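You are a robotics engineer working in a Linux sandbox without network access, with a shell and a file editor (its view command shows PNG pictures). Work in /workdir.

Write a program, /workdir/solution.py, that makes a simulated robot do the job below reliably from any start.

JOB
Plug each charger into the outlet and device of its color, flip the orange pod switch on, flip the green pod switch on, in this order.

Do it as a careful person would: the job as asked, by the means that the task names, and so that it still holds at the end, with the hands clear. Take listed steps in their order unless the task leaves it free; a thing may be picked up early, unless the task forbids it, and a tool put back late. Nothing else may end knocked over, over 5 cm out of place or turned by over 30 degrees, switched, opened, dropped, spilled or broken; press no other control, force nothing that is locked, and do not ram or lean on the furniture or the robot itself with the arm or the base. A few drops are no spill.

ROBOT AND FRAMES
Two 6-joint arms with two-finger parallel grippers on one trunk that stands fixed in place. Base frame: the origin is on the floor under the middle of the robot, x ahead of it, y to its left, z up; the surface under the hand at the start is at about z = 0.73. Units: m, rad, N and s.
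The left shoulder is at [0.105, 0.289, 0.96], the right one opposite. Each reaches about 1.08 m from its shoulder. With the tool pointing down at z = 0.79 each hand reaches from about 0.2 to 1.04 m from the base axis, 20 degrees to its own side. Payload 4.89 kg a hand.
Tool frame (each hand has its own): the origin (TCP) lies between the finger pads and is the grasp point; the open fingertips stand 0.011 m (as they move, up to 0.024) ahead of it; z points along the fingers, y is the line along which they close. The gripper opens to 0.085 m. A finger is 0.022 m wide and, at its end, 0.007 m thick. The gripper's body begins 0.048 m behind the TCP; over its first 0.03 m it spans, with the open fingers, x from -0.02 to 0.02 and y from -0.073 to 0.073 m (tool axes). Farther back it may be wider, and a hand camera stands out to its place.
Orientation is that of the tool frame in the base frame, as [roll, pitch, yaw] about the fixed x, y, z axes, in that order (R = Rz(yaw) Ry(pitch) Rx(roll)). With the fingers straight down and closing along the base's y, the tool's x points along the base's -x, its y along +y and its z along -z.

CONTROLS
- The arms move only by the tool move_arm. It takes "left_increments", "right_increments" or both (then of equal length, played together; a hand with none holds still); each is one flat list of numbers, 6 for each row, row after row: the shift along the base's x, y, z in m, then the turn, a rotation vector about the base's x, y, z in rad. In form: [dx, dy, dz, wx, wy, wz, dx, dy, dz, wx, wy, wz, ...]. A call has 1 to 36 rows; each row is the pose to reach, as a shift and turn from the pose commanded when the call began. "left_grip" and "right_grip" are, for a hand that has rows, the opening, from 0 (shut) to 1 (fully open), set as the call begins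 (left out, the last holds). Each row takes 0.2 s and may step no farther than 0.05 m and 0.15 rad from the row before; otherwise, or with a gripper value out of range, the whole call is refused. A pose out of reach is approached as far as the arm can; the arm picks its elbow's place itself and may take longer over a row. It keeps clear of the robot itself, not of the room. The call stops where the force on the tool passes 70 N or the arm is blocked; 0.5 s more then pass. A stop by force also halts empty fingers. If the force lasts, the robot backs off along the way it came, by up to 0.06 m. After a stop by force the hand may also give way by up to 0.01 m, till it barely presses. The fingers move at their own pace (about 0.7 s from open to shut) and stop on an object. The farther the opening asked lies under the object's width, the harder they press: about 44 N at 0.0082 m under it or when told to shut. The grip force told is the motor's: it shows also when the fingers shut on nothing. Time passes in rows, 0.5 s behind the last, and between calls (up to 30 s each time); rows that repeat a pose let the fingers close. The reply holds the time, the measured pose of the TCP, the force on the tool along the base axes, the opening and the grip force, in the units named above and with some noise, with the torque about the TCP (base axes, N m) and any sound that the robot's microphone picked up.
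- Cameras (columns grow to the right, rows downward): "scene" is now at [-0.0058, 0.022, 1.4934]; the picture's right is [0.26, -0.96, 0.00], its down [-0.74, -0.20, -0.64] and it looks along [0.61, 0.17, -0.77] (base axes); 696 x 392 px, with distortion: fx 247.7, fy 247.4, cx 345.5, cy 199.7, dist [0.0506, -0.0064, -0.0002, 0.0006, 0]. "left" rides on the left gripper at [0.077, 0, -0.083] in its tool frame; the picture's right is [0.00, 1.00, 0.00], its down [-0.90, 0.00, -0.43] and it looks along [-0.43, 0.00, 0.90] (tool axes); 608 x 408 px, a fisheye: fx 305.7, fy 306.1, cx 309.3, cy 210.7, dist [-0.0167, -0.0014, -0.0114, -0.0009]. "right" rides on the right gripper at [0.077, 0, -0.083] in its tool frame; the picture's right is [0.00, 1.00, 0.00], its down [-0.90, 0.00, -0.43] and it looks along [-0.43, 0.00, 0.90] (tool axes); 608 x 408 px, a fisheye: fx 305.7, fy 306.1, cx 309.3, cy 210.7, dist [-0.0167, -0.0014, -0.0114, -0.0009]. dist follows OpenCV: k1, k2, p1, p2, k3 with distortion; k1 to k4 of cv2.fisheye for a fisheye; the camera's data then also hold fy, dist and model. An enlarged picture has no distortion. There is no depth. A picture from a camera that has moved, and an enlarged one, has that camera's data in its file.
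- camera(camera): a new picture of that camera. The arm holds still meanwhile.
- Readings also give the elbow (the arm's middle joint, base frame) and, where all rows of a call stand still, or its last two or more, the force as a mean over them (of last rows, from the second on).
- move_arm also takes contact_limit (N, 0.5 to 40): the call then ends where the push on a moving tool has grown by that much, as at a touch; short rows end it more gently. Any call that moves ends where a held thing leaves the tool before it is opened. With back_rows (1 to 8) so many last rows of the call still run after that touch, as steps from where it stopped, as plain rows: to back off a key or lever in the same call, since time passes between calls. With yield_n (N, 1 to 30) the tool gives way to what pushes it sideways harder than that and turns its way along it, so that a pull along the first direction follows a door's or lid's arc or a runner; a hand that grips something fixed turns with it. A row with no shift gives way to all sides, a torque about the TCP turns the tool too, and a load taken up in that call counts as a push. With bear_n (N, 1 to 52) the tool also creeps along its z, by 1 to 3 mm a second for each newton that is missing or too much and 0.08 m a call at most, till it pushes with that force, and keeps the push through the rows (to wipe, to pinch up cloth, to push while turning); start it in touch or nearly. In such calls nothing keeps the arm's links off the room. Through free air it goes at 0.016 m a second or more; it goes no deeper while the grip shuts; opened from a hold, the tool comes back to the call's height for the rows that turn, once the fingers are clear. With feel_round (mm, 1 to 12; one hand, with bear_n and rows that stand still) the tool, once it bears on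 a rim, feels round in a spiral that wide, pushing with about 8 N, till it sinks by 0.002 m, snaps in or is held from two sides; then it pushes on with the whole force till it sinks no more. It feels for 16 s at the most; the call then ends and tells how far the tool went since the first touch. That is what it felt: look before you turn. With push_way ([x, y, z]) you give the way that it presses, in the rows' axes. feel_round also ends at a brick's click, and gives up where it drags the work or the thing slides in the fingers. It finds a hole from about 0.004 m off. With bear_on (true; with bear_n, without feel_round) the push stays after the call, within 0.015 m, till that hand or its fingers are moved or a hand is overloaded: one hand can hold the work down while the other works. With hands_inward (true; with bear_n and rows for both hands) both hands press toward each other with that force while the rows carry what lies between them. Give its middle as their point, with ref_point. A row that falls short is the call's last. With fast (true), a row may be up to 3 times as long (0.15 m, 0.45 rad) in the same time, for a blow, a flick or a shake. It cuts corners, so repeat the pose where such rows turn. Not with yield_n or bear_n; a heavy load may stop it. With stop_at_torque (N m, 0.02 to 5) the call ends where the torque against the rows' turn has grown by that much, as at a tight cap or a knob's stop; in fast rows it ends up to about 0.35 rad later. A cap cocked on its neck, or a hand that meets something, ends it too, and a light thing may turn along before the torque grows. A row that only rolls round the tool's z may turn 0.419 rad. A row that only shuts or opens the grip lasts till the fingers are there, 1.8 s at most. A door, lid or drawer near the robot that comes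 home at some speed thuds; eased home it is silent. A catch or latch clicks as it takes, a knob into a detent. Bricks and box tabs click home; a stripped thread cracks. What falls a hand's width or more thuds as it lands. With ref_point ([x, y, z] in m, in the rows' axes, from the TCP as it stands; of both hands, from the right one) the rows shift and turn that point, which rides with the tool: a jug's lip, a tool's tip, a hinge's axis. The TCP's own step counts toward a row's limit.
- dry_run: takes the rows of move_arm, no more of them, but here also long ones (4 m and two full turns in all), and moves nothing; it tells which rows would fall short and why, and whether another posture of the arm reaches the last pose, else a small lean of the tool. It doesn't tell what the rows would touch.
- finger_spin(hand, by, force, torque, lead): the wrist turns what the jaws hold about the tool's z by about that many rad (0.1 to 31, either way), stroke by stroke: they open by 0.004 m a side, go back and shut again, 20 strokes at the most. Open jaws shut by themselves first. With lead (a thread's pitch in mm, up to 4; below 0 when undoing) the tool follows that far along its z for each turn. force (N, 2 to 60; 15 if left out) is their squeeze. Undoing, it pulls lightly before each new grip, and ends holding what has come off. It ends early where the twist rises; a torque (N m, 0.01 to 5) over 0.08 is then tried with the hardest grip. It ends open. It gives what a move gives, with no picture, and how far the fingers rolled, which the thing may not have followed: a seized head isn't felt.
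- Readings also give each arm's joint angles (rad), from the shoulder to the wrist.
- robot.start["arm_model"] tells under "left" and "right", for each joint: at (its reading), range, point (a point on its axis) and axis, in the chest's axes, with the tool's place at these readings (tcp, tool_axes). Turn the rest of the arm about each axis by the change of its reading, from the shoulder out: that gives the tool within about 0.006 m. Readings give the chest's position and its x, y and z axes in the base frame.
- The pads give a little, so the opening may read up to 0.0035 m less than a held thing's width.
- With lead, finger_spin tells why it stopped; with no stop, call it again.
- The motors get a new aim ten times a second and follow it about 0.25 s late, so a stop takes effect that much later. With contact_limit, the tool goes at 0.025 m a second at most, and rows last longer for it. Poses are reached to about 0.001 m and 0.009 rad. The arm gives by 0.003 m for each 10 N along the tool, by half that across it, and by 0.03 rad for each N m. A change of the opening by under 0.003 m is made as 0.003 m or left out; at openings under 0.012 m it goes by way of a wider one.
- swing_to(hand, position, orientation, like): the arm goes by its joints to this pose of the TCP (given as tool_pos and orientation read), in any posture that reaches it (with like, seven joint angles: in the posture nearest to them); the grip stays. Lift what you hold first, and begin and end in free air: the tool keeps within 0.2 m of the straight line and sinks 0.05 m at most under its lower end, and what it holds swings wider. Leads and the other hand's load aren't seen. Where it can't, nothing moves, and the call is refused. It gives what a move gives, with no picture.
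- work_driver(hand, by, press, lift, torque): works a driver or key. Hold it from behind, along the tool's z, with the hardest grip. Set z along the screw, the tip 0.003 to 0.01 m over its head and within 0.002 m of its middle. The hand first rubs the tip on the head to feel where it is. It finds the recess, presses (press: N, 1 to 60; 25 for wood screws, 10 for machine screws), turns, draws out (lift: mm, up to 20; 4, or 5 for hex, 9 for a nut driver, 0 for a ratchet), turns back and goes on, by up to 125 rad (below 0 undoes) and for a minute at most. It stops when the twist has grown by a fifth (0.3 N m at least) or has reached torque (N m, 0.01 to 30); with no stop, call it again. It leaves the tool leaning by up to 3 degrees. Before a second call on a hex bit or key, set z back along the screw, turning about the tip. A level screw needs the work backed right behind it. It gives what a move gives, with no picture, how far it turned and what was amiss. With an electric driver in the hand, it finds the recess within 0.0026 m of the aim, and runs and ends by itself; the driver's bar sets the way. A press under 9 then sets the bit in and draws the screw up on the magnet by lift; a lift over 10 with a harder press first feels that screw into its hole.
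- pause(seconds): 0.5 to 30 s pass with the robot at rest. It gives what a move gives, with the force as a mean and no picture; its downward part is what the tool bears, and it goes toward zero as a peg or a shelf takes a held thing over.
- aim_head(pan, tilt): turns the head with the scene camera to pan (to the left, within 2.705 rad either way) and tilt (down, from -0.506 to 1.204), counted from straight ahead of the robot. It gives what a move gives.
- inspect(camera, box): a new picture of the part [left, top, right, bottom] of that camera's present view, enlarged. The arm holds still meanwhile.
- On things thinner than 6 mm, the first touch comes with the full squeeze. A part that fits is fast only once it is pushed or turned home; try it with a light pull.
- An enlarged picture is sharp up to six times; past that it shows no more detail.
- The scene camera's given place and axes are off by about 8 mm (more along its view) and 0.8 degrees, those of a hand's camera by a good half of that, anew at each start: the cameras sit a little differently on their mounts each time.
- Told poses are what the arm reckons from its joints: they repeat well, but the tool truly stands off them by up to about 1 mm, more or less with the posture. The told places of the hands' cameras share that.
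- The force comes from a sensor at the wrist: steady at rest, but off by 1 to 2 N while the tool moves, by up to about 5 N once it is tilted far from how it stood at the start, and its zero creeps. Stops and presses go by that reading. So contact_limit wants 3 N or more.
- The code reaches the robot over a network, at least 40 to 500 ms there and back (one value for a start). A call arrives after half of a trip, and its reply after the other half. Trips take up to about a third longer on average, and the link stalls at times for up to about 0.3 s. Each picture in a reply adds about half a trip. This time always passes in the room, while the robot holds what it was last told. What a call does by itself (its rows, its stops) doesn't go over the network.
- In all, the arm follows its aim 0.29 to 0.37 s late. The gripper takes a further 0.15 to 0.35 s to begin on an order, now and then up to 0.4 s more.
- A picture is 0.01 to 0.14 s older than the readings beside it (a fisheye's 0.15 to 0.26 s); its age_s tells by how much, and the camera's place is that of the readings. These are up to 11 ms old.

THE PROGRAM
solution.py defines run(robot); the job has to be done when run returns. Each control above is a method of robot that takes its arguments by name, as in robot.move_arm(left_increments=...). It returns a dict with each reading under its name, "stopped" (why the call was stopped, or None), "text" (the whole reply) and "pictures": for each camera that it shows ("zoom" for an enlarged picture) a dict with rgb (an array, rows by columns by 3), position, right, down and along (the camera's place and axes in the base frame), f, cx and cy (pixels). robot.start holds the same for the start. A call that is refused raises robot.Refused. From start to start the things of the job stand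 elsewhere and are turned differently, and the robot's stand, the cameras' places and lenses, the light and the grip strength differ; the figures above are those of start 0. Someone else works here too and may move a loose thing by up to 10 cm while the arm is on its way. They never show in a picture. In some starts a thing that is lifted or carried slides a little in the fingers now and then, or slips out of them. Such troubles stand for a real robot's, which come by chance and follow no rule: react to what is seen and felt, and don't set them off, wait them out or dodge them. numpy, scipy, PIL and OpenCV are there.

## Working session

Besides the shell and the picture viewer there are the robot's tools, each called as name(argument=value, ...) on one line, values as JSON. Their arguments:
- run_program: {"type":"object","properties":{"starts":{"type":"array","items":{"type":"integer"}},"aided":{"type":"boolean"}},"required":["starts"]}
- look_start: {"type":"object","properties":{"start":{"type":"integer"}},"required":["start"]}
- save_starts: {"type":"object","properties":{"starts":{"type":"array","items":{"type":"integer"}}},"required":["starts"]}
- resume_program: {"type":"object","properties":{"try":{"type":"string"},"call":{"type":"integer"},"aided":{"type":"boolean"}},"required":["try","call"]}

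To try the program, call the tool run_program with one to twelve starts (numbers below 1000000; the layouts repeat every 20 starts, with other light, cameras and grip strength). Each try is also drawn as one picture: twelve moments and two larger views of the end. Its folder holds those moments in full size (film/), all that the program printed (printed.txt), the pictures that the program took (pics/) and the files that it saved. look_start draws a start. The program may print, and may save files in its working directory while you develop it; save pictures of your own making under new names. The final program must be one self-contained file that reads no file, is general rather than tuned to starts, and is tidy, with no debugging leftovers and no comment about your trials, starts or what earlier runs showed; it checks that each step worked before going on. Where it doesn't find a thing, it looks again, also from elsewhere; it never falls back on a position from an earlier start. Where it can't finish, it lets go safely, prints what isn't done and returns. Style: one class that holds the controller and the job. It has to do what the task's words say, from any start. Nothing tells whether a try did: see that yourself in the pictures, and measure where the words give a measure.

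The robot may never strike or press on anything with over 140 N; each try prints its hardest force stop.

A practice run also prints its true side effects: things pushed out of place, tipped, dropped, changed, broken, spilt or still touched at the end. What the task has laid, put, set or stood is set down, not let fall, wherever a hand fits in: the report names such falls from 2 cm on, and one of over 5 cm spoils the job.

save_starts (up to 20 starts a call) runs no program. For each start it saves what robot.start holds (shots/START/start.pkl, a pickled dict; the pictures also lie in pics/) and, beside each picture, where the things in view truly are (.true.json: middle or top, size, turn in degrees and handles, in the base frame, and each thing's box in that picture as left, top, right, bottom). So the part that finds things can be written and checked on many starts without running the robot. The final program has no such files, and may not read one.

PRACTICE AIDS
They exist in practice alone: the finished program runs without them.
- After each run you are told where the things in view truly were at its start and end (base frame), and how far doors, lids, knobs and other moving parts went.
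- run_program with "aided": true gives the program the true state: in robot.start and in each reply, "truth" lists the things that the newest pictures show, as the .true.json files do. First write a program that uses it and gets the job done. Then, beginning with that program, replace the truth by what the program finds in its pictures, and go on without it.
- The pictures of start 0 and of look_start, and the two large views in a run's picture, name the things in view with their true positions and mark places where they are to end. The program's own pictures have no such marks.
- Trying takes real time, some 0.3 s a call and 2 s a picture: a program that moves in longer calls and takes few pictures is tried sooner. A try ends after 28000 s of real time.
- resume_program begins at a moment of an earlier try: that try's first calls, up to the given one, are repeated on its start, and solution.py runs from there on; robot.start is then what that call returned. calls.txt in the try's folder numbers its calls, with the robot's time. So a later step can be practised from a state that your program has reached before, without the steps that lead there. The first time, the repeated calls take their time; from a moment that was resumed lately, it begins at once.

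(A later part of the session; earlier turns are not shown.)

```bash
cd /workdir; cat src/a_head.py src/b_cam.py src/c_find.py
```

```text
"""Plugs each charger into the outlet and the device of its colour, then switches both pods on.

The left arm does the work, guided by its own camera. Poses are 4 x 4 matrices in the base
frame. The hand's frame sits at the TCP with z up the fingers, y along the closing line and x
away from the camera. A part's frame sits in the middle of its body with x along its prongs, so
a hand that holds a part squarely has the part's axes.
"""
import itertools
from types import SimpleNamespace

import cv2
import numpy as np
from scipy.spatial.distance import cdist
from scipy.spatial.transform import Rotation


class ChargingJob:
    COLOURS = ('orange', 'green', 'blue')
    HUES = {'orange': (0.63, 0.78), 'green': (-0.75, 0.65), 'blue': (-0.77, -0.64)}
    SWITCHES = ('orange', 'green')

    # The two ends of a lead: the body's size and edge radius, the prongs' length, the black sleeve
    # through which the lead leaves the body, and the widest gap that still counts as plugged in.
    SHAPES = {
        'charger': SimpleNamespace(size=np.array([0.048, 0.030, 0.034]), radius=0.0043,
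                                   prongs=0.016, sleeve=0.0115, sleeve_radius=0.0039, play=0.0017),
        'plug': SimpleNamespace(size=np.array([0.026, 0.012, 0.012]), radius=0.0025,
                                prongs=0.009, sleeve=0.0097, sleeve_radius=0.00295, play=0.0023),
    }
    TIP_RADIUS = 0.00135
    LEAD_WIDTH = 0.0033
    LEAD_REACH = 0.62
    OUTLET_HEIGHT = 0.042
    PORT_HEIGHTS = {'orange': 0.046, 'green': 0.046, 'blue': 0.0325}
    OUTLET_FRAME = (0.046, 0.0405)
    OUTLET_INSIDE = (0.0375, 0.0324)
    KNOB = np.array([0.0045, 0.0045, 0.0055])

    TOOL_TO_HAND = np.diag([-1.0, 1.0, -1.0])
    FULL_OPENING = 0.085
    STIFFNESS = 3300

    HOVER = 0.1
    CARRY = 0.042
    LOOK_GAPS = {'charger': 0.03, 'plug': 0.08}
    STANDOFF = 0.012
    ROLLS = (0, -0.15, 0.15, -0.3, 0.3)
    MOST_TRIES = 16
    PROBES = (((0, 0), (0, 1)),
              ((0, 0), (0, 1), (0, -1), (1, 0), (-1, 0), (0, 2), (0, -2)),
              ((0, 0), (1, 1), (-1, -1), (-1, 1), (1, -1), (0, 3), (0, -3)))

    def __init__(self, robot):
        self.robot = robot
        self.reading = robot.start
        self.told_mount = np.linalg.inv(self.hand()) @ self.told_pose(robot.start['pictures']['left'])
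        self.mount_error = np.zeros(6)
        self.cast = np.zeros(2)
        self.table = 0.73
        self.sockets = {}
        self.lying = {}
        self.decoys = {(colour, kind): [] for colour in self.COLOURS for kind in self.SHAPES}
        self.pinched = {part: [] for part in self.decoys}
        self.tries = dict.fromkeys(self.decoys, 0)
        self.bad_pinches = dict.fromkeys(self.decoys, 0)
        self.tangled = set()
        self.doubted = set()
        self.seated = set()
        self.switched = []
        self.held = None
        self.unloaded = np.zeros(3)

    # ------------------------------------------------------------------ geometry

    @staticmethod
    def pose(position=(0, 0, 0), yaw=0.0, pitch=0.0, roll=0.0):
        pose = np.eye(4)
        pose[:3, :3] = Rotation.from_euler('xyz', [roll, pitch, yaw]).as_matrix()
        pose[:3, 3] = position
        return pose

    @staticmethod
    def apply(pose, points):
        return np.asarray(points) @ pose[:3, :3].T + pose[:3, 3]

    @staticmethod
    def yaw_of(pose):
        return float(np.arctan2(-pose[0, 1], pose[1, 1]))

    @staticmethod
    def grid(*axes):
        return np.stack(np.meshgrid(*axes, indexing='ij'), -1)

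    @staticmethod
    def fingertip(opening):
        """How far the fingertips stand below the TCP at this opening."""
        link = 0.0574
        return 0.024 - link + np.sqrt(link ** 2 - ((opening - 0.0115) / 2) ** 2)

    @staticmethod
    def rounded_box(size, radius):
        turns = np.linspace(0, np.pi / 2, 6)
        corner = np.array([[np.cos(a) * np.cos(b), np.sin(a) * np.cos(b), np.sin(b)]
                           for a in turns for b in turns])
        corner = np.asarray(size) / 2 - radius + radius * corner
        return np.concatenate([corner * signs for signs in itertools.product((-1, 1), repeat=3)])

    @staticmethod
    def rod(start, end, radius):
        turns = np.linspace(0, 2 * np.pi, 32, endpoint=False)
        return np.array([[x, radius * np.cos(a), radius * np.sin(a)] for x in (start, end) for a in turns])

    def finger_pad(self, opening, side):
        turns = np.linspace(0, np.pi / 2, 7)
        section = np.r_[0.005 * np.c_[np.cos(turns), 1 - np.sin(turns)] + [0.006, 0], [[0.011, 0.038]]]
        return np.array([[end * x, side * (opening / 2 + y), z - self.fingertip(opening)]
                         for x, z in section for end in (-1, 1) for y in (0, 0.0065)])

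    # ------------------------------------------------------------------ pictures

    def told_pose(self, picture):
        pose = self.pose(picture['position'])
        pose[:3, :3] = Rotation.from_matrix(np.c_[picture['right'], picture['down'], picture['along']]).as_matrix()
        return pose

    def mount(self, error):
        """The camera's pose in the hand's frame, if it is off its told place and axes by this error."""
        mount = self.pose(self.told_mount[:3, 3] + error[:3])
        mount[:3, :3] = Rotation.from_rotvec(error[3:]).as_matrix() @ self.told_mount[:3, :3]
        return mount

    def shot_of(self, picture):
        hand = self.told_pose(picture) @ np.linalg.inv(self.told_mount)
        return SimpleNamespace(
            rgb=np.asarray(picture['rgb'], np.float32), hand=hand, maps=None,
            camera=hand @ self.mount(self.mount_error), lens=picture.get('dist'),
            focal=np.array([picture['f'], picture.get('fy', picture['f'])]),
            centre=np.array([picture['cx'], picture['cy']]))

    @staticmethod
    def project(shot, points):
        local = (np.asarray(points) - shot.camera[:3, 3]) @ shot.camera[:3, :3]
        across, depth = local[..., :2], local[..., 2:]
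        if shot.lens is None:
            return across / np.maximum(depth, 1e-4) * shot.focal + shot.centre
        radius = np.linalg.norm(across, axis=-1, keepdims=True) + 1e-12
        angle = np.minimum(np.arctan2(radius, depth), 1.3)
        angle = angle * np.polyval([*shot.lens[::-1], 1], angle ** 2)
        return across / radius * angle * shot.focal + shot.centre

    @staticmethod
    def sample(image, pixels):
        """The image's values at these pixels, zero outside of it."""
        flat = np.asarray(pixels, np.float32).reshape(-1, 2)
        rows = np.resize(flat, (len(flat) // 1024 + 1, 1024, 2))
        values = cv2.remap(image, rows, None, cv2.INTER_LINEAR)
        return values.reshape(-1, *image.shape[2:])[:len(flat)].reshape(pixels.shape[:-1] + image.shape[2:])

    def seen(self, shot, name, points):
        """The values of one of the shot's maps at points of the room."""
        return self.sample(self.maps(shot)[name], self.project(shot, points))

    @staticmethod
    def chroma(shot):
        log = np.log(cv2.GaussianBlur(shot.rgb, (0, 0), 0.8) + 8)
        return log[..., 0] - log[..., 1], log[..., 1] - log[..., 2]

    def balance_colours(self, shots):
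        """Takes the camera's colour cast from the wood of the table."""
        wood = []
        for shot in shots:
            red, yellow = (part[:200] for part in self.chroma(shot))
            level = shot.rgb[:200, :, 0]
            chosen = (level > 70) & (level < 245) & (red > 0.05) & (red + yellow > 0.2)
            wood.append(np.c_[red[chosen], yellow[chosen]])
        wood = np.concatenate(wood)
        if len(wood) > 1000:
            self.cast = np.median(wood, 0) - [0.2, 0.28]

    def maps(self, shot):
        """Images that are about 1 where the shot shows a colour or black, and 0 on the table."""
        if shot.maps is None:
            red, yellow = (part - cast for part, cast in zip(self.chroma(shot), self.cast))
            level = cv2.GaussianBlur(shot.rgb.max(2), (0, 0), 0.8)
            warmth = (red + yellow) / 1.23 - np.maximum(abs(red - 0.7 * yellow) - 0.3, 0)
            wood = ((warmth > 0.2) & (warmth < 0.55) & (level > 50)) | (level > 250)
            lit = np.clip((level - 15) / 25, 0, 1)

            def background(image, default):
                small = cv2.resize(np.where(wood, image, default).astype(np.float32), None,
                                   fx=0.125, fy=0.125, interpolation=cv2.INTER_AREA)
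                small = cv2.medianBlur(np.clip(small, 0, 255).astype(np.uint8), 11)
                return cv2.resize(small, level.shape[::-1]).astype(np.float32)

            wood_warmth = np.clip(background(255 * warmth, 100) / 255, 0.15, 0.5)
            wood_level = background(level, np.median(level[wood]) if wood.any() else 128)
            shot.maps = {
                'orange': np.clip((warmth - wood_warmth) / 0.4 - 0.15, 0, 1) * lit,
                'green': np.clip(np.minimum(-red, yellow) / 0.3 - 0.1, 0, 1) * lit,
                'blue': np.clip(np.minimum(-yellow, -red - yellow) / 0.3 - 0.1, 0, 1) * lit,
                'black': np.clip((0.8 - level / wood_level) / 0.4, 0, 1),
                'wood': np.clip(warmth / 0.2, level > 235, 1) * np.clip(2.5 * level / wood_level - 0.75, 0, 1),
                'level': level,
                'grey': np.clip(1 - warmth / wood_warmth, 0, 1),
                'chroma': np.stack([red, yellow], -1) * lit[..., None],
            }
            shot.maps = {name: image.astype(np.float32) for name, image in shot.maps.items()}
            shot.maps.update({f'unbridged {colour}': shot.maps[colour] for colour in self.COLOURS})
            if shot.lens is None:
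                shot.maps.update({colour: self.bridged(shot, colour) for colour in self.COLOURS})
        return shot.maps

    def bridged(self, shot, colour):
        """A colour's map in an enlarged shot, filled in where a lead of another colour crosses it."""
        crossed = np.max([shot.maps[other] for other in self.COLOURS if other != colour], 0)
        span = 2 * int(0.025 * shot.focal[0]) + 1
        closed = cv2.morphologyEx(shot.maps[colour], cv2.MORPH_CLOSE, np.ones((span, span), np.uint8))
        return np.where(cv2.dilate(crossed, np.ones((9, 9), np.uint8)) > 0.4, closed, shot.maps[colour])

    # ------------------------------------------------------------------ fitting outlines

    def outline(self, shot, solid, spacing=6.0):
        """Points along the outline of a convex solid in a shot, and their outward normals."""
        pixels = self.project(shot, solid)
        first = cv2.convexHull(pixels.astype(np.float32), returnPoints=False)[:, 0]
        second = np.roll(first, -1)
        sides = pixels[second] - pixels[first]
        lengths = np.linalg.norm(sides, axis=1)
        walked = np.r_[0, np.cumsum(lengths)]
        stops = np.linspace(0, walked[-1], int(np.clip(walked[-1] / spacing, 16, 240)), endpoint=False)
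        side = np.searchsorted(walked, stops, 'right') - 1
        share = ((stops - walked[side]) / lengths[side])[:, None]
        points = solid[first[side]] * (1 - share) + solid[second[side]] * share
        return points, sides[side][:, ::-1] * [1, -1] / lengths[side, None]

    @staticmethod
    def everywhere(points, _):
        return np.ones(len(points), bool)

    def edges(self, image, pixels, normals, reach):
        """Where the image falls most steeply along each normal, and how steeply."""
        steps = np.arange(-reach - 2, reach + 3.0)
        lines = pixels[:, None] + steps[:, None] * normals[:, None]
        along = normals[:, None, ::-1] * [1, -1]
        profiles = np.mean([self.sample(image, lines + k * along) for k in range(-2, 3)], 0)
        fall = -np.gradient(cv2.GaussianBlur(profiles, (0, 1), max(0.8, reach / 12)), axis=1)
        best = np.argmax((fall * np.exp(-0.5 * (steps / reach) ** 2))[:, 2:-2], 1) + 2
        before, peak, after = (fall[np.arange(len(best)), best + k] for k in (-1, 0, 1))
        between = (before - after) / np.minimum(2 * (before - 2 * peak + after), -1e-9)
        return steps[best] + np.clip(between, -1, 1), peak

    def fit(self, outlines, place, spread, reaches):
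        """Moves a model until its outlines lie on the edges in the shots.

        place(values) gives the model's pose and spread says how far each value may be from zero.
        outlines lists (shot, image, solid, keep[, spacing]): a solid of the model, an image in which
        it is brighter than its surroundings, and keep(points, normals), which picks the visible part
        of its outline. Returns the values and the share of the outline that found its edge.
        """
        values, spread = np.zeros(len(spread)), np.asarray(spread, float)
        for reach in reaches:
            pose, marks = place(values), []
            for shot, image, solid, keep, *spacing in outlines:
                points, normals = self.outline(shot, self.apply(pose, solid), *spacing)
                pixels = self.project(shot, points)
                points = self.apply(np.linalg.inv(pose), points)
                chosen = ((pixels > 3) & (pixels < np.array(image.shape[::-1]) - 4)).all(1) & keep(points, normals)
                if chosen.sum() < 4:
                    continue
                points, normals, pixels = points[chosen], normals[chosen], pixels[chosen]
                offsets, steepness = self.edges(image, pixels, normals, reach)
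                weights = np.clip(steepness / max(0.6 * np.percentile(steepness, 75), 1e-6), 0, 1)
                marks.append((shot, points, normals, pixels + offsets[:, None] * normals, weights))
            if not marks:
                return values, 0.0

            def misses(trial):
                pose = place(trial)
                return np.concatenate([((self.project(shot, self.apply(pose, points)) - found) * normals).sum(1)
                                       for shot, points, normals, found, _ in marks])

            weights = np.concatenate([mark[-1] for mark in marks])
            for round_ in range(4):
                miss = misses(values)
                slopes = np.stack([(misses(values + 1e-5 * unit) - miss) / 1e-5 for unit in np.eye(len(values))], 1)
                scale = max(reach / (2 + 2 * round_), 0.7)
                trust = weights / (1 + (miss / scale) ** 2) / (3 * scale) ** 2
                values = values - np.linalg.solve(slopes.T @ (trust[:, None] * slopes) + np.diag(spread ** -2),
                                                  slopes.T @ (trust * miss) + values / spread ** 2)
        return values, float(np.mean((abs(misses(values)) < 2) & (weights > 0.3)))

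    def fit_fingers(self, shots, openings):
        """The error of the camera's mount, from the finger pads' outlines in shots of one hand pose."""
        outlines = []
        for shot, opening in zip(shots, openings):
            view = SimpleNamespace(**{**vars(shot), 'camera': np.eye(4)})
            for side in (-1, 1):
                def clear(_, normals, side=side):
< truncated lines 299-301 >
...t in 0.008 * np.r_[np.zeros((1, 6)), np.eye(3, 6), -np.eye(3, 6)]:
            error, quality = self.fit(outlines, lambda error, start=start: np.linalg.inv(self.mount(start + error)),
                                      [0.004] * 3 + [0.006] * 3, (70, 50, 30, 15, 8, 4, 3))
            if quality > 0.7:
                break
        return start + error, quality

    # ------------------------------------------------------------------ finding things

    @staticmethod
    def peaks(scores, gap, count):
        """The indices of the highest local maxima of a score image, best first."""
        tops = (scores >= cv2.dilate(scores, np.ones((gap, gap), np.uint8))) & (scores > 0.02)
        found = []
        for index in sorted(zip(*np.nonzero(tops)), key=lambda index: -scores[index]):
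            if all(np.abs(np.subtract(index, other)).max() > gap // 2 for other in found):
                found.append(index)
                if len(found) == count:
                    break
        return found

    def in_view(self, shot, points):
        """Whether points lie in the sharp middle of a wide shot, clear of the fingers."""
        pixels = self.project(shot, points)
        return (np.linalg.norm(pixels - shot.centre, axis=-1) < 270) & (pixels[..., 1] > 12) & (pixels[..., 1] < 268)

    def find_row(self, shots, score):
        """Three things, one of each colour, that stand in a row facing the robot.

        score(shot, colour, places) rates a grid of places on the table. Returns their rough places.
        """
        places = self.grid(np.arange(0.45, 1.0, 0.003), np.arange(-0.4, 0.9, 0.003), [self.table])[:, :, 0]
        visible = [self.in_view(shot, places + [0, 0, 0.04])
                   & (np.linalg.norm(places - shot.camera[:3, 3], axis=-1) < 0.55)
                   & (places[..., 0] > shot.camera[0, 3] + 0.1) for shot in shots]
        options = []
        for colour in self.COLOURS:
            total = sum(np.maximum(score(shot, colour, places), 0) * view for shot, view in zip(shots, visible))
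            total = (total / (np.sum(visible, 0) + 0.5)).astype(np.float32)
            options.append([(total[index], places[index]) for index in self.peaks(total, 15, 5)])
        rows = []
        for row in itertools.product(*options):
            gaps = [abs(a[1] - b[1]) for a, b in itertools.combinations(row, 2)]
            if all(0.05 < gap[1] < 0.3 and gap[0] < 0.015 + 0.15 * gap[1] for gap in gaps):
                rows.append((np.prod([rating for rating, _ in row]), [place for _, place in row]))
        return dict(zip(self.COLOURS, max(rows, key=lambda row: row[0])[1])) if rows else None

    def outlet_score(self, shot, colour, places):
        """How much a place looks like the foot of an upright frame of this colour on white."""
        def tint(rise):
            return self.seen(shot, 'chroma', places + [0, 0, self.OUTLET_HEIGHT + rise])

        top, middle, bottom = (tint(rise) @ np.float32(self.HUES[colour]) for rise in (0.018, 0, -0.018))
        top, bottom = (cv2.dilate(cv2.blur(bar, (11, 1)), np.ones((3, 1), np.uint8)) for bar in (top, bottom))
        sides = cv2.dilate(cv2.blur(middle, (1, 5)), np.ones((1, 3), np.uint8))
        bars = np.sort([top, bottom, np.roll(sides, 7, 1), np.roll(sides, -7, 1)], 0)
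        white = np.exp(-(cv2.blur(np.linalg.norm(tint(0), axis=-1), (7, 3)) / 0.25) ** 2)
        return 4 * white * ((bars[0] + bars[1]) / 2 - cv2.blur(middle, (7, 3)))

    def device_score(self, shot, colour, places):
        """How much a place looks like the front of a block of this colour on a black holder."""
        low, high = (self.seen(shot, colour, places + [0, 0, rise]) for rise in (0.028, 0.042))
        block = np.roll(cv2.blur(np.minimum(low, high), (7, 7)), -3, 0)
        holder = cv2.blur(self.seen(shot, 'black', places + [0.02, 0, 0.012]), (41, 13))
        return (block - np.roll(block, 8, 0)) * np.minimum(3 * holder, 1)

    def match_part(self, shot, colour, kind, near):
        """The best of many poses for a part lying near a place, and its rating."""
        shape = self.SHAPES[kind]
        half = shape.size / 2
        step = half[1] / 4
        inside = self.grid(np.linspace(-0.8, 0.8, 7) * half[0], np.linspace(-0.6, 0.6, 3) * half[1]).reshape(-1, 2)
        beside = self.grid(np.linspace(-0.8, 0.8, 5) * half[0], np.array([-1, 1]) * (half[1] + 0.005)).reshape(-1, 2)
        around = np.r_[beside, self.grid([half[0] + 0.005], np.array([-0.6, 0, 0.6]) * half[1])[0]]
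        sleeve = np.c_[-half[0] - shape.sleeve * np.array([0.45, 0.65, 0.85]), np.zeros(3)]
        lead = np.c_[-half[0] - shape.sleeve - np.array([0.006, 0.010]), np.zeros(2)]
        trials = self.grid(near[0] + step * np.arange(-3, 4), near[1] + step * np.arange(-3, 4),
                           np.radians(np.arange(-180, 180, 7.5))).reshape(-1, 1, 3)
        cos, sin = np.cos(trials[..., 2]), np.sin(trials[..., 2])

        def values(name, points, height):
            x = trials[..., 0] + cos * points[:, 0] - sin * points[:, 1]
            y = trials[..., 1] + sin * points[:, 0] + cos * points[:, 1]
            return self.seen(shot, name, np.stack([x, y, np.full_like(x, self.table + height)], -1))

        def filled(points):
            return np.minimum(*(values(colour, points, share * shape.size[2]) for share in (0.15, 0.85))).mean(1)

        body = filled(inside) - filled(around)
        tail = (values('black', sleeve, half[2]) * (1 - values(colour, sleeve, half[2]))).mean(1)
        tail = tail + 0.5 * values(colour, lead, 0.8 * half[2]).mean(1)
        alone = 1 - values(colour, 1.8 * around, half[2]).mean(1)
        wood = np.maximum(*(values('wood', 1.6 * beside, height) for height in (0, shape.size[2]))).mean(1)
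        ratings = body * alone ** 2 * (1 + 0.5 * tail) * (0.3 + 0.7 * wood)
        x, y, yaw = trials[np.argmax(ratings), 0]
        return self.pose([x, y, self.table + half[2]], yaw), float(ratings.max())

    def spot_part(self, shot, colour, kind, around, span):
        """Rated poses at which the shot may show the part lying, within span of a place."""
        size = self.SHAPES[kind].size
        step = size[1] / 7
        offsets = np.arange(-span, span, step)
        places = self.grid(around[0] + offsets, around[1] + offsets, [self.table])[:, :, 0]
        foot = np.minimum(*(self.seen(shot, colour, places + [0, 0, share * size[2]]) for share in (0.15, 0.85)))
        blobs = cv2.GaussianBlur(foot, (0, 0), 2.5) - cv2.GaussianBlur(foot, (0, 0), 8)
        if shot.lens is not None:
            blobs *= self.in_view(shot, places + [0, 0, size[2] / 2])
        blobs *= self.open_table(places)
        return [self.match_part(shot, colour, kind, places[index])
                for index in self.peaks(blobs, 11, 3) if blobs[index] > 0.15]

    def part_outlines(self, shot, colour, kind, roll=0.0, hidden=None, with_tip=False):
        """What fit needs of a part: its coloured body and its black sleeve.

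        hidden names what can't be trusted: the 'flanks' between the fingers or the 'front' in a socket.
        """
        shape = self.SHAPES[kind]
        back = -shape.size[0] / 2
        body = self.apply(self.pose(roll=roll), self.rounded_box(shape.size, shape.radius))
        sleeve = self.rod(back - shape.sleeve, back, shape.sleeve_radius)
        maps = self.maps(shot)

        def clear_of_sleeve(points, normals):
            clear = (points[:, 0] > 0) | (abs(points[:, 1]) > 1.5 * shape.sleeve_radius)
            if hidden == 'flanks':
                clear &= (abs(normals[:, 0]) < 0.4) | (points[:, 0] < -0.018)
            return clear & (points[:, 0] < 0) if hidden == 'front' else clear

        def clear_of_body_and_lead(points, _):
            return (points[:, 0] < back - 0.6 * shape.sleeve) & (abs(points[:, 1]) > 0.7 * shape.sleeve_radius)

        def very_tip(_, normals):
            return normals[:, 1] > 0.85

        outlines = [(shot, maps[colour], body, clear_of_sleeve), (shot, -maps['level'], sleeve, clear_of_body_and_lead)]
        if with_tip:
            prong = self.rod(-back, shape.prongs - back, self.TIP_RADIUS)
            outlines.append((shot, maps['grey'], prong, very_tip, 1.5))
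        return outlines

    def fit_part(self, shot, colour, kind, start, spread, reaches, **model):
        """The pose of a part that is near start, and how well it fits."""
        def place(values):
            return start @ self.pose(values[:3], *values[3:])

        values, quality = self.fit(self.part_outlines(shot, colour, kind, **model), place, spread, reaches)
        return place(values), quality

    def fit_lying(self, shot, colour, kind, rough):
        """The exact pose of a part on the table, how well it fits, and whether it lies on its side.

        A plug is so light that its lead can prop it up or hold it on an edge.
        """
        size = self.SHAPES[kind].size
        lies = [(0, size[2] / 2, 1e-4), (np.pi / 2, size[1] / 2, 1e-4)]
        if kind == 'plug':
            lies[1:] = [(roll, 0.7 * size[2], 0.1) for roll in (0, np.pi / 4)]
        results = []
        for swerve, (roll, height, lean) in itertools.product((0, -0.17, 0.17), lies):
            start = self.pose([*rough[:2, 3], self.table + height], self.yaw_of(rough) + swerve)
            pose, quality = self.fit_part(shot, colour, kind, start, [0.005, 0.005, 0.01 * lean, 0.2, lean, lean],
                                          (24, 14, 8, 4), roll=roll)
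            results.append(SimpleNamespace(pose=self.pose(pose[:3, 3], self.yaw_of(pose)), quality=quality,
                                           on_side=roll > 1))
            if quality > 0.85:
                break
        return max(results, key=lambda result: result.quality)

    def face_grid(self, frame, across, up, step):
        """Points on the upright plane through a frame's origin, rows running upward."""
        return self.apply(frame, self.grid([0], np.arange(-across, across, step), np.arange(-up, up, step))[0]
                          .transpose(1, 0, 2))

    def fit_outlet(self, shots, colour, rough):
        """The middle of an outlet, from its coloured frame, and how well that fits."""
        def plate(size, radius):
            return self.rounded_box([2 * radius, *size], radius) * [0, 1, 1]

        outlines = []
        for shot in shots:
            tint = self.maps(shot)['chroma'] @ np.float32(self.HUES[colour])
            outlines += [(shot, tint, plate(self.OUTLET_FRAME, 0.0034), self.everywhere),
                         (shot, -tint, plate(self.OUTLET_INSIDE, 0.0005), self.everywhere)]

        def place(values):
            return rough @ self.pose(values[:3], values[3])

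        values, quality = self.fit(outlines, place, [0.01, 0.01, 0.005, 0.1], (70, 50, 30, 15, 8, 4))
        return place(values), quality

    def port_image(self, shot, colour):
        """An image that is bright on a device's coloured shell and dark on what is set into it."""
        maps = self.maps(shot)
        return maps[f'unbridged {colour}'] * np.sqrt(maps['level'])

    def spot_ports(self, shot, colour, rough, across):
        """Places on a device's front, best first, where a dark round hole is set into its colour."""
        step = 0.00025
        points = self.face_grid(rough, across, 0.03, step)
        turns = np.linspace(0, 2 * np.pi, 12, endpoint=False)
        circle = np.round(0.005 / step * np.c_[np.cos(turns), np.sin(turns)]).astype(int)

        def middle_and_ring(image, width):
            face = self.sample(image, self.project(shot, points))
            smooth = cv2.GaussianBlur(face, (0, 0), 0.0005 / step)
            return (cv2.GaussianBlur(face, (0, 0), width / step),
                    np.sort([np.roll(smooth, shift, (0, 1)) for shift in circle], 0))

        hole, shell = middle_and_ring(self.port_image(shot, colour), 0.0012)
        scores = (shell[:3].mean(0) - hole) / (shell[:3].mean(0) + 2)
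        level, levels = middle_and_ring(self.maps(shot)['level'], 0.0006)
        rim = circle.max()
        dark = np.pad((level < 0.7 * np.median(levels, 0))[rim:-rim, rim:-rim], rim)
        return [points[index] for index in self.peaks(scores, 31, 6) if scores[index] > 0.25 and dark[index]][:3]

    def fit_port(self, shot, colour, rough):
        """The middle of a round port in the upright plane through rough, and how well it fits."""
        def place(values):
            oval = np.eye(4)
            oval[1:3, 1:] += [[values[2], values[4], values[0]], [values[4], values[3], values[1]]]
            return rough @ oval

        outline = shot, -self.port_image(shot, colour), self.rod(0, 0, 0.003), self.everywhere
        values, quality = self.fit([outline], place, [0.003, 0.003, 0.2, 0.2, 0.1], (14, 8, 4))
        return place(values)[:3, 3], quality

    @staticmethod
    def triangulate(shots, points):
        """Where the sight lines from each shot through its point meet, and by how much they miss."""
        origins = [shot.camera[:3, 3] for shot in shots]
        ways = [(point - origin) / np.linalg.norm(point - origin) for point, origin in zip(points, origins)]
        across = [np.eye(3) - np.outer(way, way) for way in ways]
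        meeting = np.linalg.solve(sum(across), sum(a @ origin for a, origin in zip(across, origins)))
        return meeting, max(np.linalg.norm(a @ (meeting - origin)) for a, origin in zip(across, origins))

    def spot_knobs(self, shot, pod_top):
        """Places on a pod's top, best first, where a small black block stands."""
        step = 0.00025
        points = self.apply(pod_top, self.grid(np.arange(-0.03, 0.03, step), np.arange(-0.025, 0.025, step),
                                               [self.KNOB[2] / 2])[:, :, 0])
        level = self.seen(shot, 'level', points)
        sides = np.minimum(*(np.roll(cv2.blur(level, (9, 21)), shift, 1) for shift in (-18, 18)))
        scores = (sides - cv2.blur(level, (15, 21))) / (sides + 20)
        return [points[index] for index in self.peaks(scores, 31, 3) if scores[index] > 0.15]

    def fit_knob(self, shots, rough):
        """The middle of a switch's knob, and how well it fits."""
        outlines = [(shot, -self.maps(shot)['level'], self.rounded_box(self.KNOB, 0.0005), self.everywhere)
                    for shot in shots]
        values, quality = self.fit(outlines, lambda values: rough @ self.pose(values), [0.003] * 3, (14, 8, 4))
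        return rough @ self.pose(values), quality

    def slot_ahead(self, shot, colour, knob):
        """How far the pale slot in a pod's top reaches from the knob's middle toward the plug."""
        ahead = np.arange(0.004, 0.014, 0.00025)
        points = self.apply(knob, self.grid(-ahead, [-0.0045, -0.0008, 0.0008, 0.0045], [-self.KNOB[2] / 2])[:, :, 0])
        tint = self.seen(shot, 'chroma', points) @ np.float32(self.HUES[colour])
        shell = np.median(tint[:, [0, 3]])
        return ahead[0] + 0.00025 * np.sum(tint[:, 1:3].mean(1) < 0.45 * shell)
```

```bash
cd /workdir; cat src/d_move.py src/e_setup.py src/f_room.py
```

```text
    # ------------------------------------------------------------------ moving and looking

    def hand(self, side='left'):
        pose = self.pose(self.reading[side + '_tool_pos'])
        pose[:3, :3] = Rotation.from_euler('xyz', self.reading[side + '_orientation']).as_matrix() @ self.TOOL_TO_HAND
        return pose

    def force(self):
        return np.array(self.reading['left_ft_force'], float)

    def width(self):
        return float(self.reading['left_gripper_width'])

    def heard(self, sound):
        return any(line.startswith('heard') and sound in line for line in self.reading['text'].splitlines())

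    def way_to(self, target, side='left'):
        now = self.hand(side)
        return target[:3, 3] - now[:3, 3], Rotation.from_matrix(target[:3, :3] @ now[:3, :3].T).as_rotvec()

    def shift(self, way=(0, 0, 0), turn=(0, 0, 0), opening=None, step=0.04, hold=0, side='left', **options):
        """Moves the hand's commanded pose in a straight line. Returns whether it ran to its end."""
        count = int(np.ceil(max(np.linalg.norm(way) / step, np.linalg.norm(turn) / min(4 * step, 0.13), 1)))
        count = min(count, 36 - hold)
        rows = np.outer(np.minimum(np.arange(1, count + hold + 1) / count, 1), np.r_[way, turn])
        options[side + '_increments'] = rows.ravel().tolist()
        if opening is not None:
            options[side + '_grip'] = float(np.clip(opening / self.FULL_OPENING, 0, 1))
        self.reading = self.robot.move_arm(**options)
        return not self.reading['stopped']

    def go(self, target, side='left', **options):
        """Moves the hand through free air to a pose."""
        for _ in range(3):
            if not self.shift(*self.way_to(target, side), side=side, **options):
                raise RuntimeError(f"the arm was stopped: {self.reading['stopped']}")
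            way, turn = self.way_to(target, side)
            if np.linalg.norm(way) < 0.003 and np.linalg.norm(turn) < 0.03:
                return
        raise RuntimeError('a pose is out of reach')

    def set_opening(self, opening):
        self.shift(opening=opening, hold=4)

    def raised(self, pose, height):
        return self.pose([0, 0, height]) @ pose

    def travel(self, target, **options):
        """Takes the empty hand to a pose by a way that stays above all that is on the table."""
        now = self.hand()
        if now[2, 3] < self.table + self.HOVER - 0.01:
            self.go(self.raised(now, self.table + self.HOVER - now[2, 3]), step=0.02)
        if abs(self.yaw_of(target) - self.yaw_of(now)) > 2.8:
            self.go(self.pose((self.hand()[:3, 3] + target[:3, 3]) / 2))
        self.go(target, hold=2, **options)

    def look(self):
        self.reading = {**self.reading, **self.robot.camera(camera='left')}
        return self.shot_of(self.reading['pictures']['left'])

    def zoom(self, point, span):
        """An enlarged shot of all within span of a point."""
        lens = self.shot_of(self.robot.start['pictures']['left'])
        lens.camera = self.hand() @ self.mount(self.mount_error)
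        size = np.array(lens.rgb.shape[1::-1]) - 1
        half = np.clip(lens.focal[0] * span / np.linalg.norm(point - lens.camera[:3, 3]), 50, size.min() / 2)
        middle = np.clip(self.project(lens, point), half, size - half)
        box = [int(value) for value in np.r_[middle - half, middle + half]]
        self.reading = {**self.reading, **self.robot.inspect(camera='left', box=box)}
        return self.shot_of(self.reading['pictures']['zoom'])

    def look_down(self, x, y):
        """A wide shot of the table from above a place."""
        hand = self.pose(pitch=-0.3)
        hand[:3, 3] = [x, y, self.table + 0.32] - self.apply(hand, self.told_mount[:3, 3])
        self.travel(hand, opening=self.FULL_OPENING)
        return self.look()

    def look_from_both_sides(self, frame, back, span, apart=0.028):
        """Two enlarged shots of a frame's origin, with the hand turned as it will work there."""
        shots = []
        sides = (-1, 1) if self.apply(np.linalg.inv(frame), self.hand()[:3, 3])[1] < 0 else (1, -1)
        for side in sides:
            hand = frame @ self.pose([-back, side * apart, 0])
            hand[2, 3] = self.table + self.HOVER - 0.008
            self.travel(hand, opening=self.FULL_OPENING)
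            shots.append(self.zoom(frame[:3, 3], span))
        return shots

    # ------------------------------------------------------------------ getting to know the place

    def calibrate(self):
        """Finds how the hand's camera really sits, from the fingers seen against the table."""
        for x, y in ((0.33, 0.28), (0.28, 0.12), (0.28, 0.5), (0.42, 0.2)):
            self.travel(self.pose([x, y, self.table + 0.14]), opening=self.FULL_OPENING)
            shots, openings = [], []
            for opening, span in ((self.FULL_OPENING, 0.052), (0.028, 0.032)):
                self.set_opening(opening)
                shots.append(self.zoom(self.apply(self.hand(), [0, 0, -0.005]), span))
                openings.append(self.width())
            error, quality = self.fit_fingers(shots, openings)
            if quality > 0.7:
                self.mount_error = error
                return
        raise RuntimeError("the fingers can't be made out in the hand's camera")

    def viewpoints(self, round_):
        """Places to look down from. Each round has its own."""
        ahead, aside = ((0, 0), (0.07, 0.12), (0.03, -0.12))[round_ % 3]
        return [(x + ahead, y + aside) for x, y in
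                ((0.28, 0.3), (0.28, 0.55), (0.52, 0.55), (0.52, 0.3), (0.52, 0.05), (0.28, 0.05))]

    @staticmethod
    def sighting(shots, found, height):
        """A socket's place, the line of sight to it, and the height of the table that it implies."""
        sight = found[:3, 3] - np.mean([shot.camera[:3, 3] for shot in shots], 0)
        return SimpleNamespace(place=found[:3, 3], sight=sight, table=found[2, 3] - height)

    def locate_outlet(self, colour, rough):
        for back, apart in ((0.05, 0.028), (0.05, 0.035), (0.07, 0.02)):
            shots = self.look_from_both_sides(rough, back, 0.045, apart)
            found, quality = self.fit_outlet(shots, colour, rough)
            if quality > 0.55:
                return self.sighting(shots, found, self.OUTLET_HEIGHT)
        raise RuntimeError(f'the {colour} outlet was not found')

    def pair_up_port(self, shots, colour, near):
        """The one place at a port's height where both shots show a port, or None."""
        yaw = self.yaw_of(near)
        fits = [[self.fit_port(shot, colour, self.pose(place, yaw))
                 for place in self.spot_ports(shot, colour, near, 0.015)] for shot in shots]
        for pair in itertools.product(*fits):
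            places, qualities = zip(*pair)
            meeting, miss = self.triangulate(shots, places)
            too_high = meeting[2] - self.table - self.PORT_HEIGHTS[colour]
            if min(qualities) > 0.6 and miss < 0.001 and abs(too_high) < 0.004:
                return self.pose(meeting, yaw)
        return None

    def locate_port(self, colour, rough):
        for back, apart in ((0.06, 0.015), (0.075, 0.03)):
            hand = rough @ self.pose([-back, apart - 0.015, 0])
            hand[2, 3] = self.table + self.HOVER
            self.travel(hand, opening=self.FULL_OPENING)
            for place in self.spot_ports(self.zoom(rough[:3, 3], 0.075), colour, rough, 0.07):
                near = self.pose(place, self.yaw_of(rough))
                shots = self.look_from_both_sides(near, back - 0.02, 0.028)
                found = self.pair_up_port(shots, colour, near)
                if found is not None:
                    return self.sighting(shots, found, self.PORT_HEIGHTS[colour])
        raise RuntimeError(f'the port of the {colour} device was not found')

    @staticmethod
    def facing(places):
        """The heading that meets a row of places squarely."""
        places = np.array(list(places))
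        return -float(np.arctan(np.polyfit(places[:, 1], places[:, 0], 1)[0]))

    def locate_row(self, kind, rough, locate):
        """Measures a row of sockets from close by, and evens out their distances by their heights."""
        yaw = self.facing(rough.values())
        row = {colour: locate(colour, self.pose(place + [0, 0, self.OUTLET_HEIGHT], yaw))
               for colour, place in sorted(rough.items(), key=lambda item: -item[1][1])}
        table = float(np.median([seen.table for seen in row.values()]))
        places = {colour: seen.place + seen.sight / seen.sight[2] * (table - seen.table)
                  for colour, seen in row.items()}
        yaw = self.facing(places.values())
        ahead = [place @ self.pose(yaw=yaw)[:3, 0] for place in places.values()]
        if max(np.ptp(ahead), np.ptp([seen.table for seen in row.values()])) > 0.004:
            raise RuntimeError(f'the sockets for the {kind}s are not seen in one line')
        self.sockets.update({(colour, kind): self.pose(place, yaw) for colour, place in places.items()})
        return table

    def locate_again(self, part):
        """Measures anew where a part's socket lies in the face of its row."""
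        self.doubted.discard(part)
        socket = self.sockets[part]
        seen = (self.locate_outlet if part[1] == 'charger' else self.locate_port)(part[0], socket)
        inward = socket[:3, 0]
        socket[:3, 3] = seen.place + seen.sight * ((socket[:3, 3] - seen.place) @ inward) / (seen.sight @ inward)

    def prepare(self):
        """Clears the right arm away, calibrates, and finds the sockets and the chargers."""
        self.go(self.pose([0.42, -0.55, 1.1]), side='right')
        self.calibrate()
        for round_ in range(3):
            shots = [self.look_down(*place) for place in self.viewpoints(round_)]
            self.balance_colours(shots)
            outlets, devices = self.find_row(shots, self.outlet_score), self.find_row(shots, self.device_score)
            if outlets and devices:
                try:
                    self.table = self.locate_row('charger', outlets, self.locate_outlet)
                    self.locate_row('plug', devices, self.locate_port)
                except RuntimeError as trouble:
                    print(f'{trouble}; looking again')
                    continue
                for shot in shots:
                    self.note_parts(shot, [(colour, 'charger') for colour in self.COLOURS])
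                return
        raise RuntimeError('the power strip and the holder were not both found')

    def open_table(self, places):
        """Whether a loose part can lie at these places: not on the fixtures or far behind them."""
        free = np.ones(places.shape[:-1], bool)
        for box in self.fixtures().values():
            local = self.apply(np.linalg.inv(box.pose), places)
            free &= (abs(local[..., :2]) > box.half).any(-1) & (local[..., 0] < box.half[0])
        return free

    def note_parts(self, shot, parts):
        """Keeps, for each of these parts, the most convincing place where it has been seen lying."""
        for part in parts:
            for pose, rating in self.spot_part(shot, *part, shot.camera[:2, 3] + [0.15, 0], 0.28):
                doubted = any(np.linalg.norm(pose[:2, 3] - place) < 0.02 for place in self.decoys[part])
                rating *= 0.5 if doubted else 1
                if (part[0], 'charger') in self.seated:
                    rating *= np.linalg.norm(pose[:2, 3] - self.home((part[0], 'charger'))[:2, 3]) < self.LEAD_REACH
                if rating > (self.lying[part].rating if part in self.lying else 0.3):
                    self.lying[part] = SimpleNamespace(pose=pose, rating=rating, on_side=False)

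    def search(self, parts, near):
        """Looks over the table, beginning near a place, until these parts have all been seen."""
        for part in parts:
            self.lying.pop(part, None)
        for round_ in range(3):
            first = near[:2] - [0.16, 0]
            places = [first] if round_ == 0 else []
            places += sorted(self.viewpoints(round_), key=lambda place: np.linalg.norm(place - first))
            for x, y in places:
                self.note_parts(self.look_down(max(x, 0.28), y), parts)
                if all(part in self.lying and self.lying[part].rating > 0.85 for part in parts):
                    return
            if all(part in self.lying for part in parts):
                return
        missing = ', '.join(' '.join(part) for part in parts if part not in self.lying)
        raise RuntimeError(f'not found anywhere on the table: {missing}')

    # ------------------------------------------------------------------ room for the hand

    @staticmethod
    def box(pose, half, top):
        return SimpleNamespace(pose=pose, half=np.array(half), top=top)

    def home(self, part):
        """The pose of a part that is fully plugged in."""
        return self.sockets[part] @ self.pose([-self.SHAPES[part[1]].size[0] / 2, 0, 0])

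    def fixtures(self):
        """The power strip and the holder as upright boxes, by the kind of part that they take."""
        boxes = {}
        for kind, depth, overhang, rise in (('charger', 0.05, 0.047, 0.024), ('plug', 0.06, 0.06, 0.011)):
            sockets = [self.sockets[colour, kind] for colour in self.COLOURS]
            across = [self.apply(np.linalg.inv(sockets[0]), socket[:3, 3])[1] for socket in sockets]
            middle = sockets[0] @ self.pose([depth / 2, (min(across) + max(across)) / 2, 0])
            boxes[kind] = self.box(middle, [depth / 2, np.ptp(across) / 2 + overhang],
                                   max(socket[2, 3] for socket in sockets) + rise)
        return boxes

    def part_boxes(self, kind, pose):
        """A part as two upright boxes: its body, and the slimmer line of its prongs and sleeve."""
        shape = self.SHAPES[kind]
        half = shape.size / 2
        return [self.box(pose, half[:2], pose[2, 3] + half[2]),
                self.box(pose, [half[0] + shape.prongs, half[1] / 2], pose[2, 3] + shape.sleeve_radius)]

    def obstacles(self, but):
        """All that stands on the table as upright boxes, but for one part."""
        poses = {part: seen.pose for part, seen in self.lying.items()}
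        poses.update({part: self.home(part) for part in self.seated})
        poses.pop(but, None)
        boxes = [box for part, pose in poses.items() for box in self.part_boxes(part[1], pose)]
        return [*self.fixtures().values(), *boxes]

    def gap_to(self, boxes, points):
        """The smallest level distance from the points to a box that is high enough to meet them."""
        gap = np.inf
        for box in boxes:
            low = points[points[:, 2] < box.top + 0.002]
            if len(low):
                beyond = abs(self.apply(np.linalg.inv(box.pose), low)[:, :2]) - box.half
                gap = min(gap, (np.linalg.norm(np.maximum(beyond, 0), axis=1) + np.minimum(beyond.max(1), 0)).min())
        return gap

    def gripper_points(self, opening):
        """Points on the outside of the fingers and their links, in the hand's frame."""
        points = []
        for rise, thickness, depth in ((0, 0.007, 0.011), (0.005, 0.013, 0.011), (0.036, 0.019, 0.02),
                                       (0.041, 0.031, 0.02), (0.05, 0.036, 0.02), (0.058, 0.042, 0.02),
                                       (0.07, 0.05, 0.02)):
            across = np.linspace(opening / 2, opening / 2 + thickness, 6)
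            points.append(self.grid(np.linspace(-depth, depth, 5), np.r_[-across, across],
                                    [rise - self.fingertip(opening)]).reshape(-1, 3))
        return np.concatenate(points)

    def corridor(self, part):
        """The room in front of a socket that the hand and the part need to plug in."""
        shape = self.SHAPES[part[1]]
        length = shape.size[0] + shape.prongs + shape.sleeve + self.STANDOFF
        middle = self.sockets[part] @ self.pose([-length / 2, 0, 0])
        return self.box(middle, [length / 2, shape.size[1] / 2 + 0.02], np.inf)

    def footprint(self, kind, pose):
        """Points around a part's outline, seen from above."""
        return np.concatenate([self.apply(pose, self.grid(np.linspace(-1, 1, 7) * box.half[0],
                                                          [-box.half[1], box.half[1]], [0]).reshape(-1, 3))
                               for box in self.part_boxes(kind, pose)])

    def lanes(self, part):
        """What must be clear to plug in a part: its corridor, and where a charger's lead will come down."""
        if part[1] == 'plug':
            return [self.corridor(part)]
        socket = self.sockets[part]
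        toward_device = np.sign(self.apply(np.linalg.inv(socket), self.sockets[part[0], 'plug'][:3, 3])[1])
        under_lead = self.box(socket @ self.pose([-0.11, 0.052 * toward_device, 0]), [0.06, 0.068], np.inf)
        return [self.corridor(part), under_lead]

    def blockers(self, part):
        """The loose chargers that lie in this part's lanes."""
        return [other for other, seen in self.lying.items() if other != part and other[1] == 'charger'
                and self.gap_to(self.lanes(part), self.footprint('charger', seen.pose)) < 0.003]

    def charger_due(self):
        """The charger whose turn it is: that of the empty outlet farthest from the devices."""
        holder = self.fixtures()['plug'].pose[:3, 3]
        return max((part for part in self.sockets if part[1] == 'charger' and part not in self.seated),
                   key=lambda part: np.linalg.norm(self.sockets[part][:3, 3] - holder), default=None)

    def free_place(self, part, start, yaws, rolls=(0,), tow=None):
        """The shortest level way to where the part is easy to take at these headings and leans of the hand.

        A charger that must wait for its turn is also kept out of the lanes of the one that is due. With tow,
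        the grasp by which it will be slid there, the way must be open and lead out from under other leads.
        """
        kind = part[1]
        boxes = self.obstacles(part)
        lanes = self.lanes(self.charger_due()) if kind == 'charger' and part != self.charger_due() else []
        opening = self.SHAPES[kind].size[1] + 0.011
        hand = self.gripper_points(opening) + [-0.003, 0, self.fingertip(opening) + 0.002]
        poses = [self.pose([*start[:2, 3], self.table], yaw) for yaw in yaws]
        hand = np.concatenate([self.apply(pose @ self.pose(roll=roll), hand) for pose in poses for roll in rolls])
        outline = np.concatenate([self.footprint(kind, pose) for pose in poses])
        track = self.footprint(kind, poses[0])
        leeway = min(self.gap_to(boxes, track) - 0.001, 0.003)
        ways = self.grid(np.arange(-0.2, 0.061, 0.01), np.arange(-0.12, 0.121, 0.01), [0]).reshape(-1, 3)
        best = -np.inf, np.zeros(3)
        for way in sorted(ways, key=np.linalg.norm):
            if not -0.42 < start[0, 3] + way[0] - self.sockets[part][0, 3] < -0.04:
                continue
            room = min(self.gap_to(boxes, hand + way), self.gap_to(boxes + lanes, outline + way))
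            steps = np.outer(np.linspace(0, 1, 8), way)
            if tow and len(tow.leads):
                passing = cdist((tow.hand[:3, 3] + steps)[:, :2], tow.leads[:, :2]).min(1)
                room = min(room, cdist((outline + way)[:, :2], tow.leads[:, :2]).min() - 0.004)
                room = min(room, 0.005) if passing.min() < min(passing[0] - 0.002, 0.015) else room
            if tow and self.gap_to(boxes, (track + steps[:, None]).reshape(-1, 3)) < leeway:
                room = min(room, 0.012) - 0.02
            if room > best[0]:
                best = room, way
            if room > 0.012:
                break
        return best[1]
```

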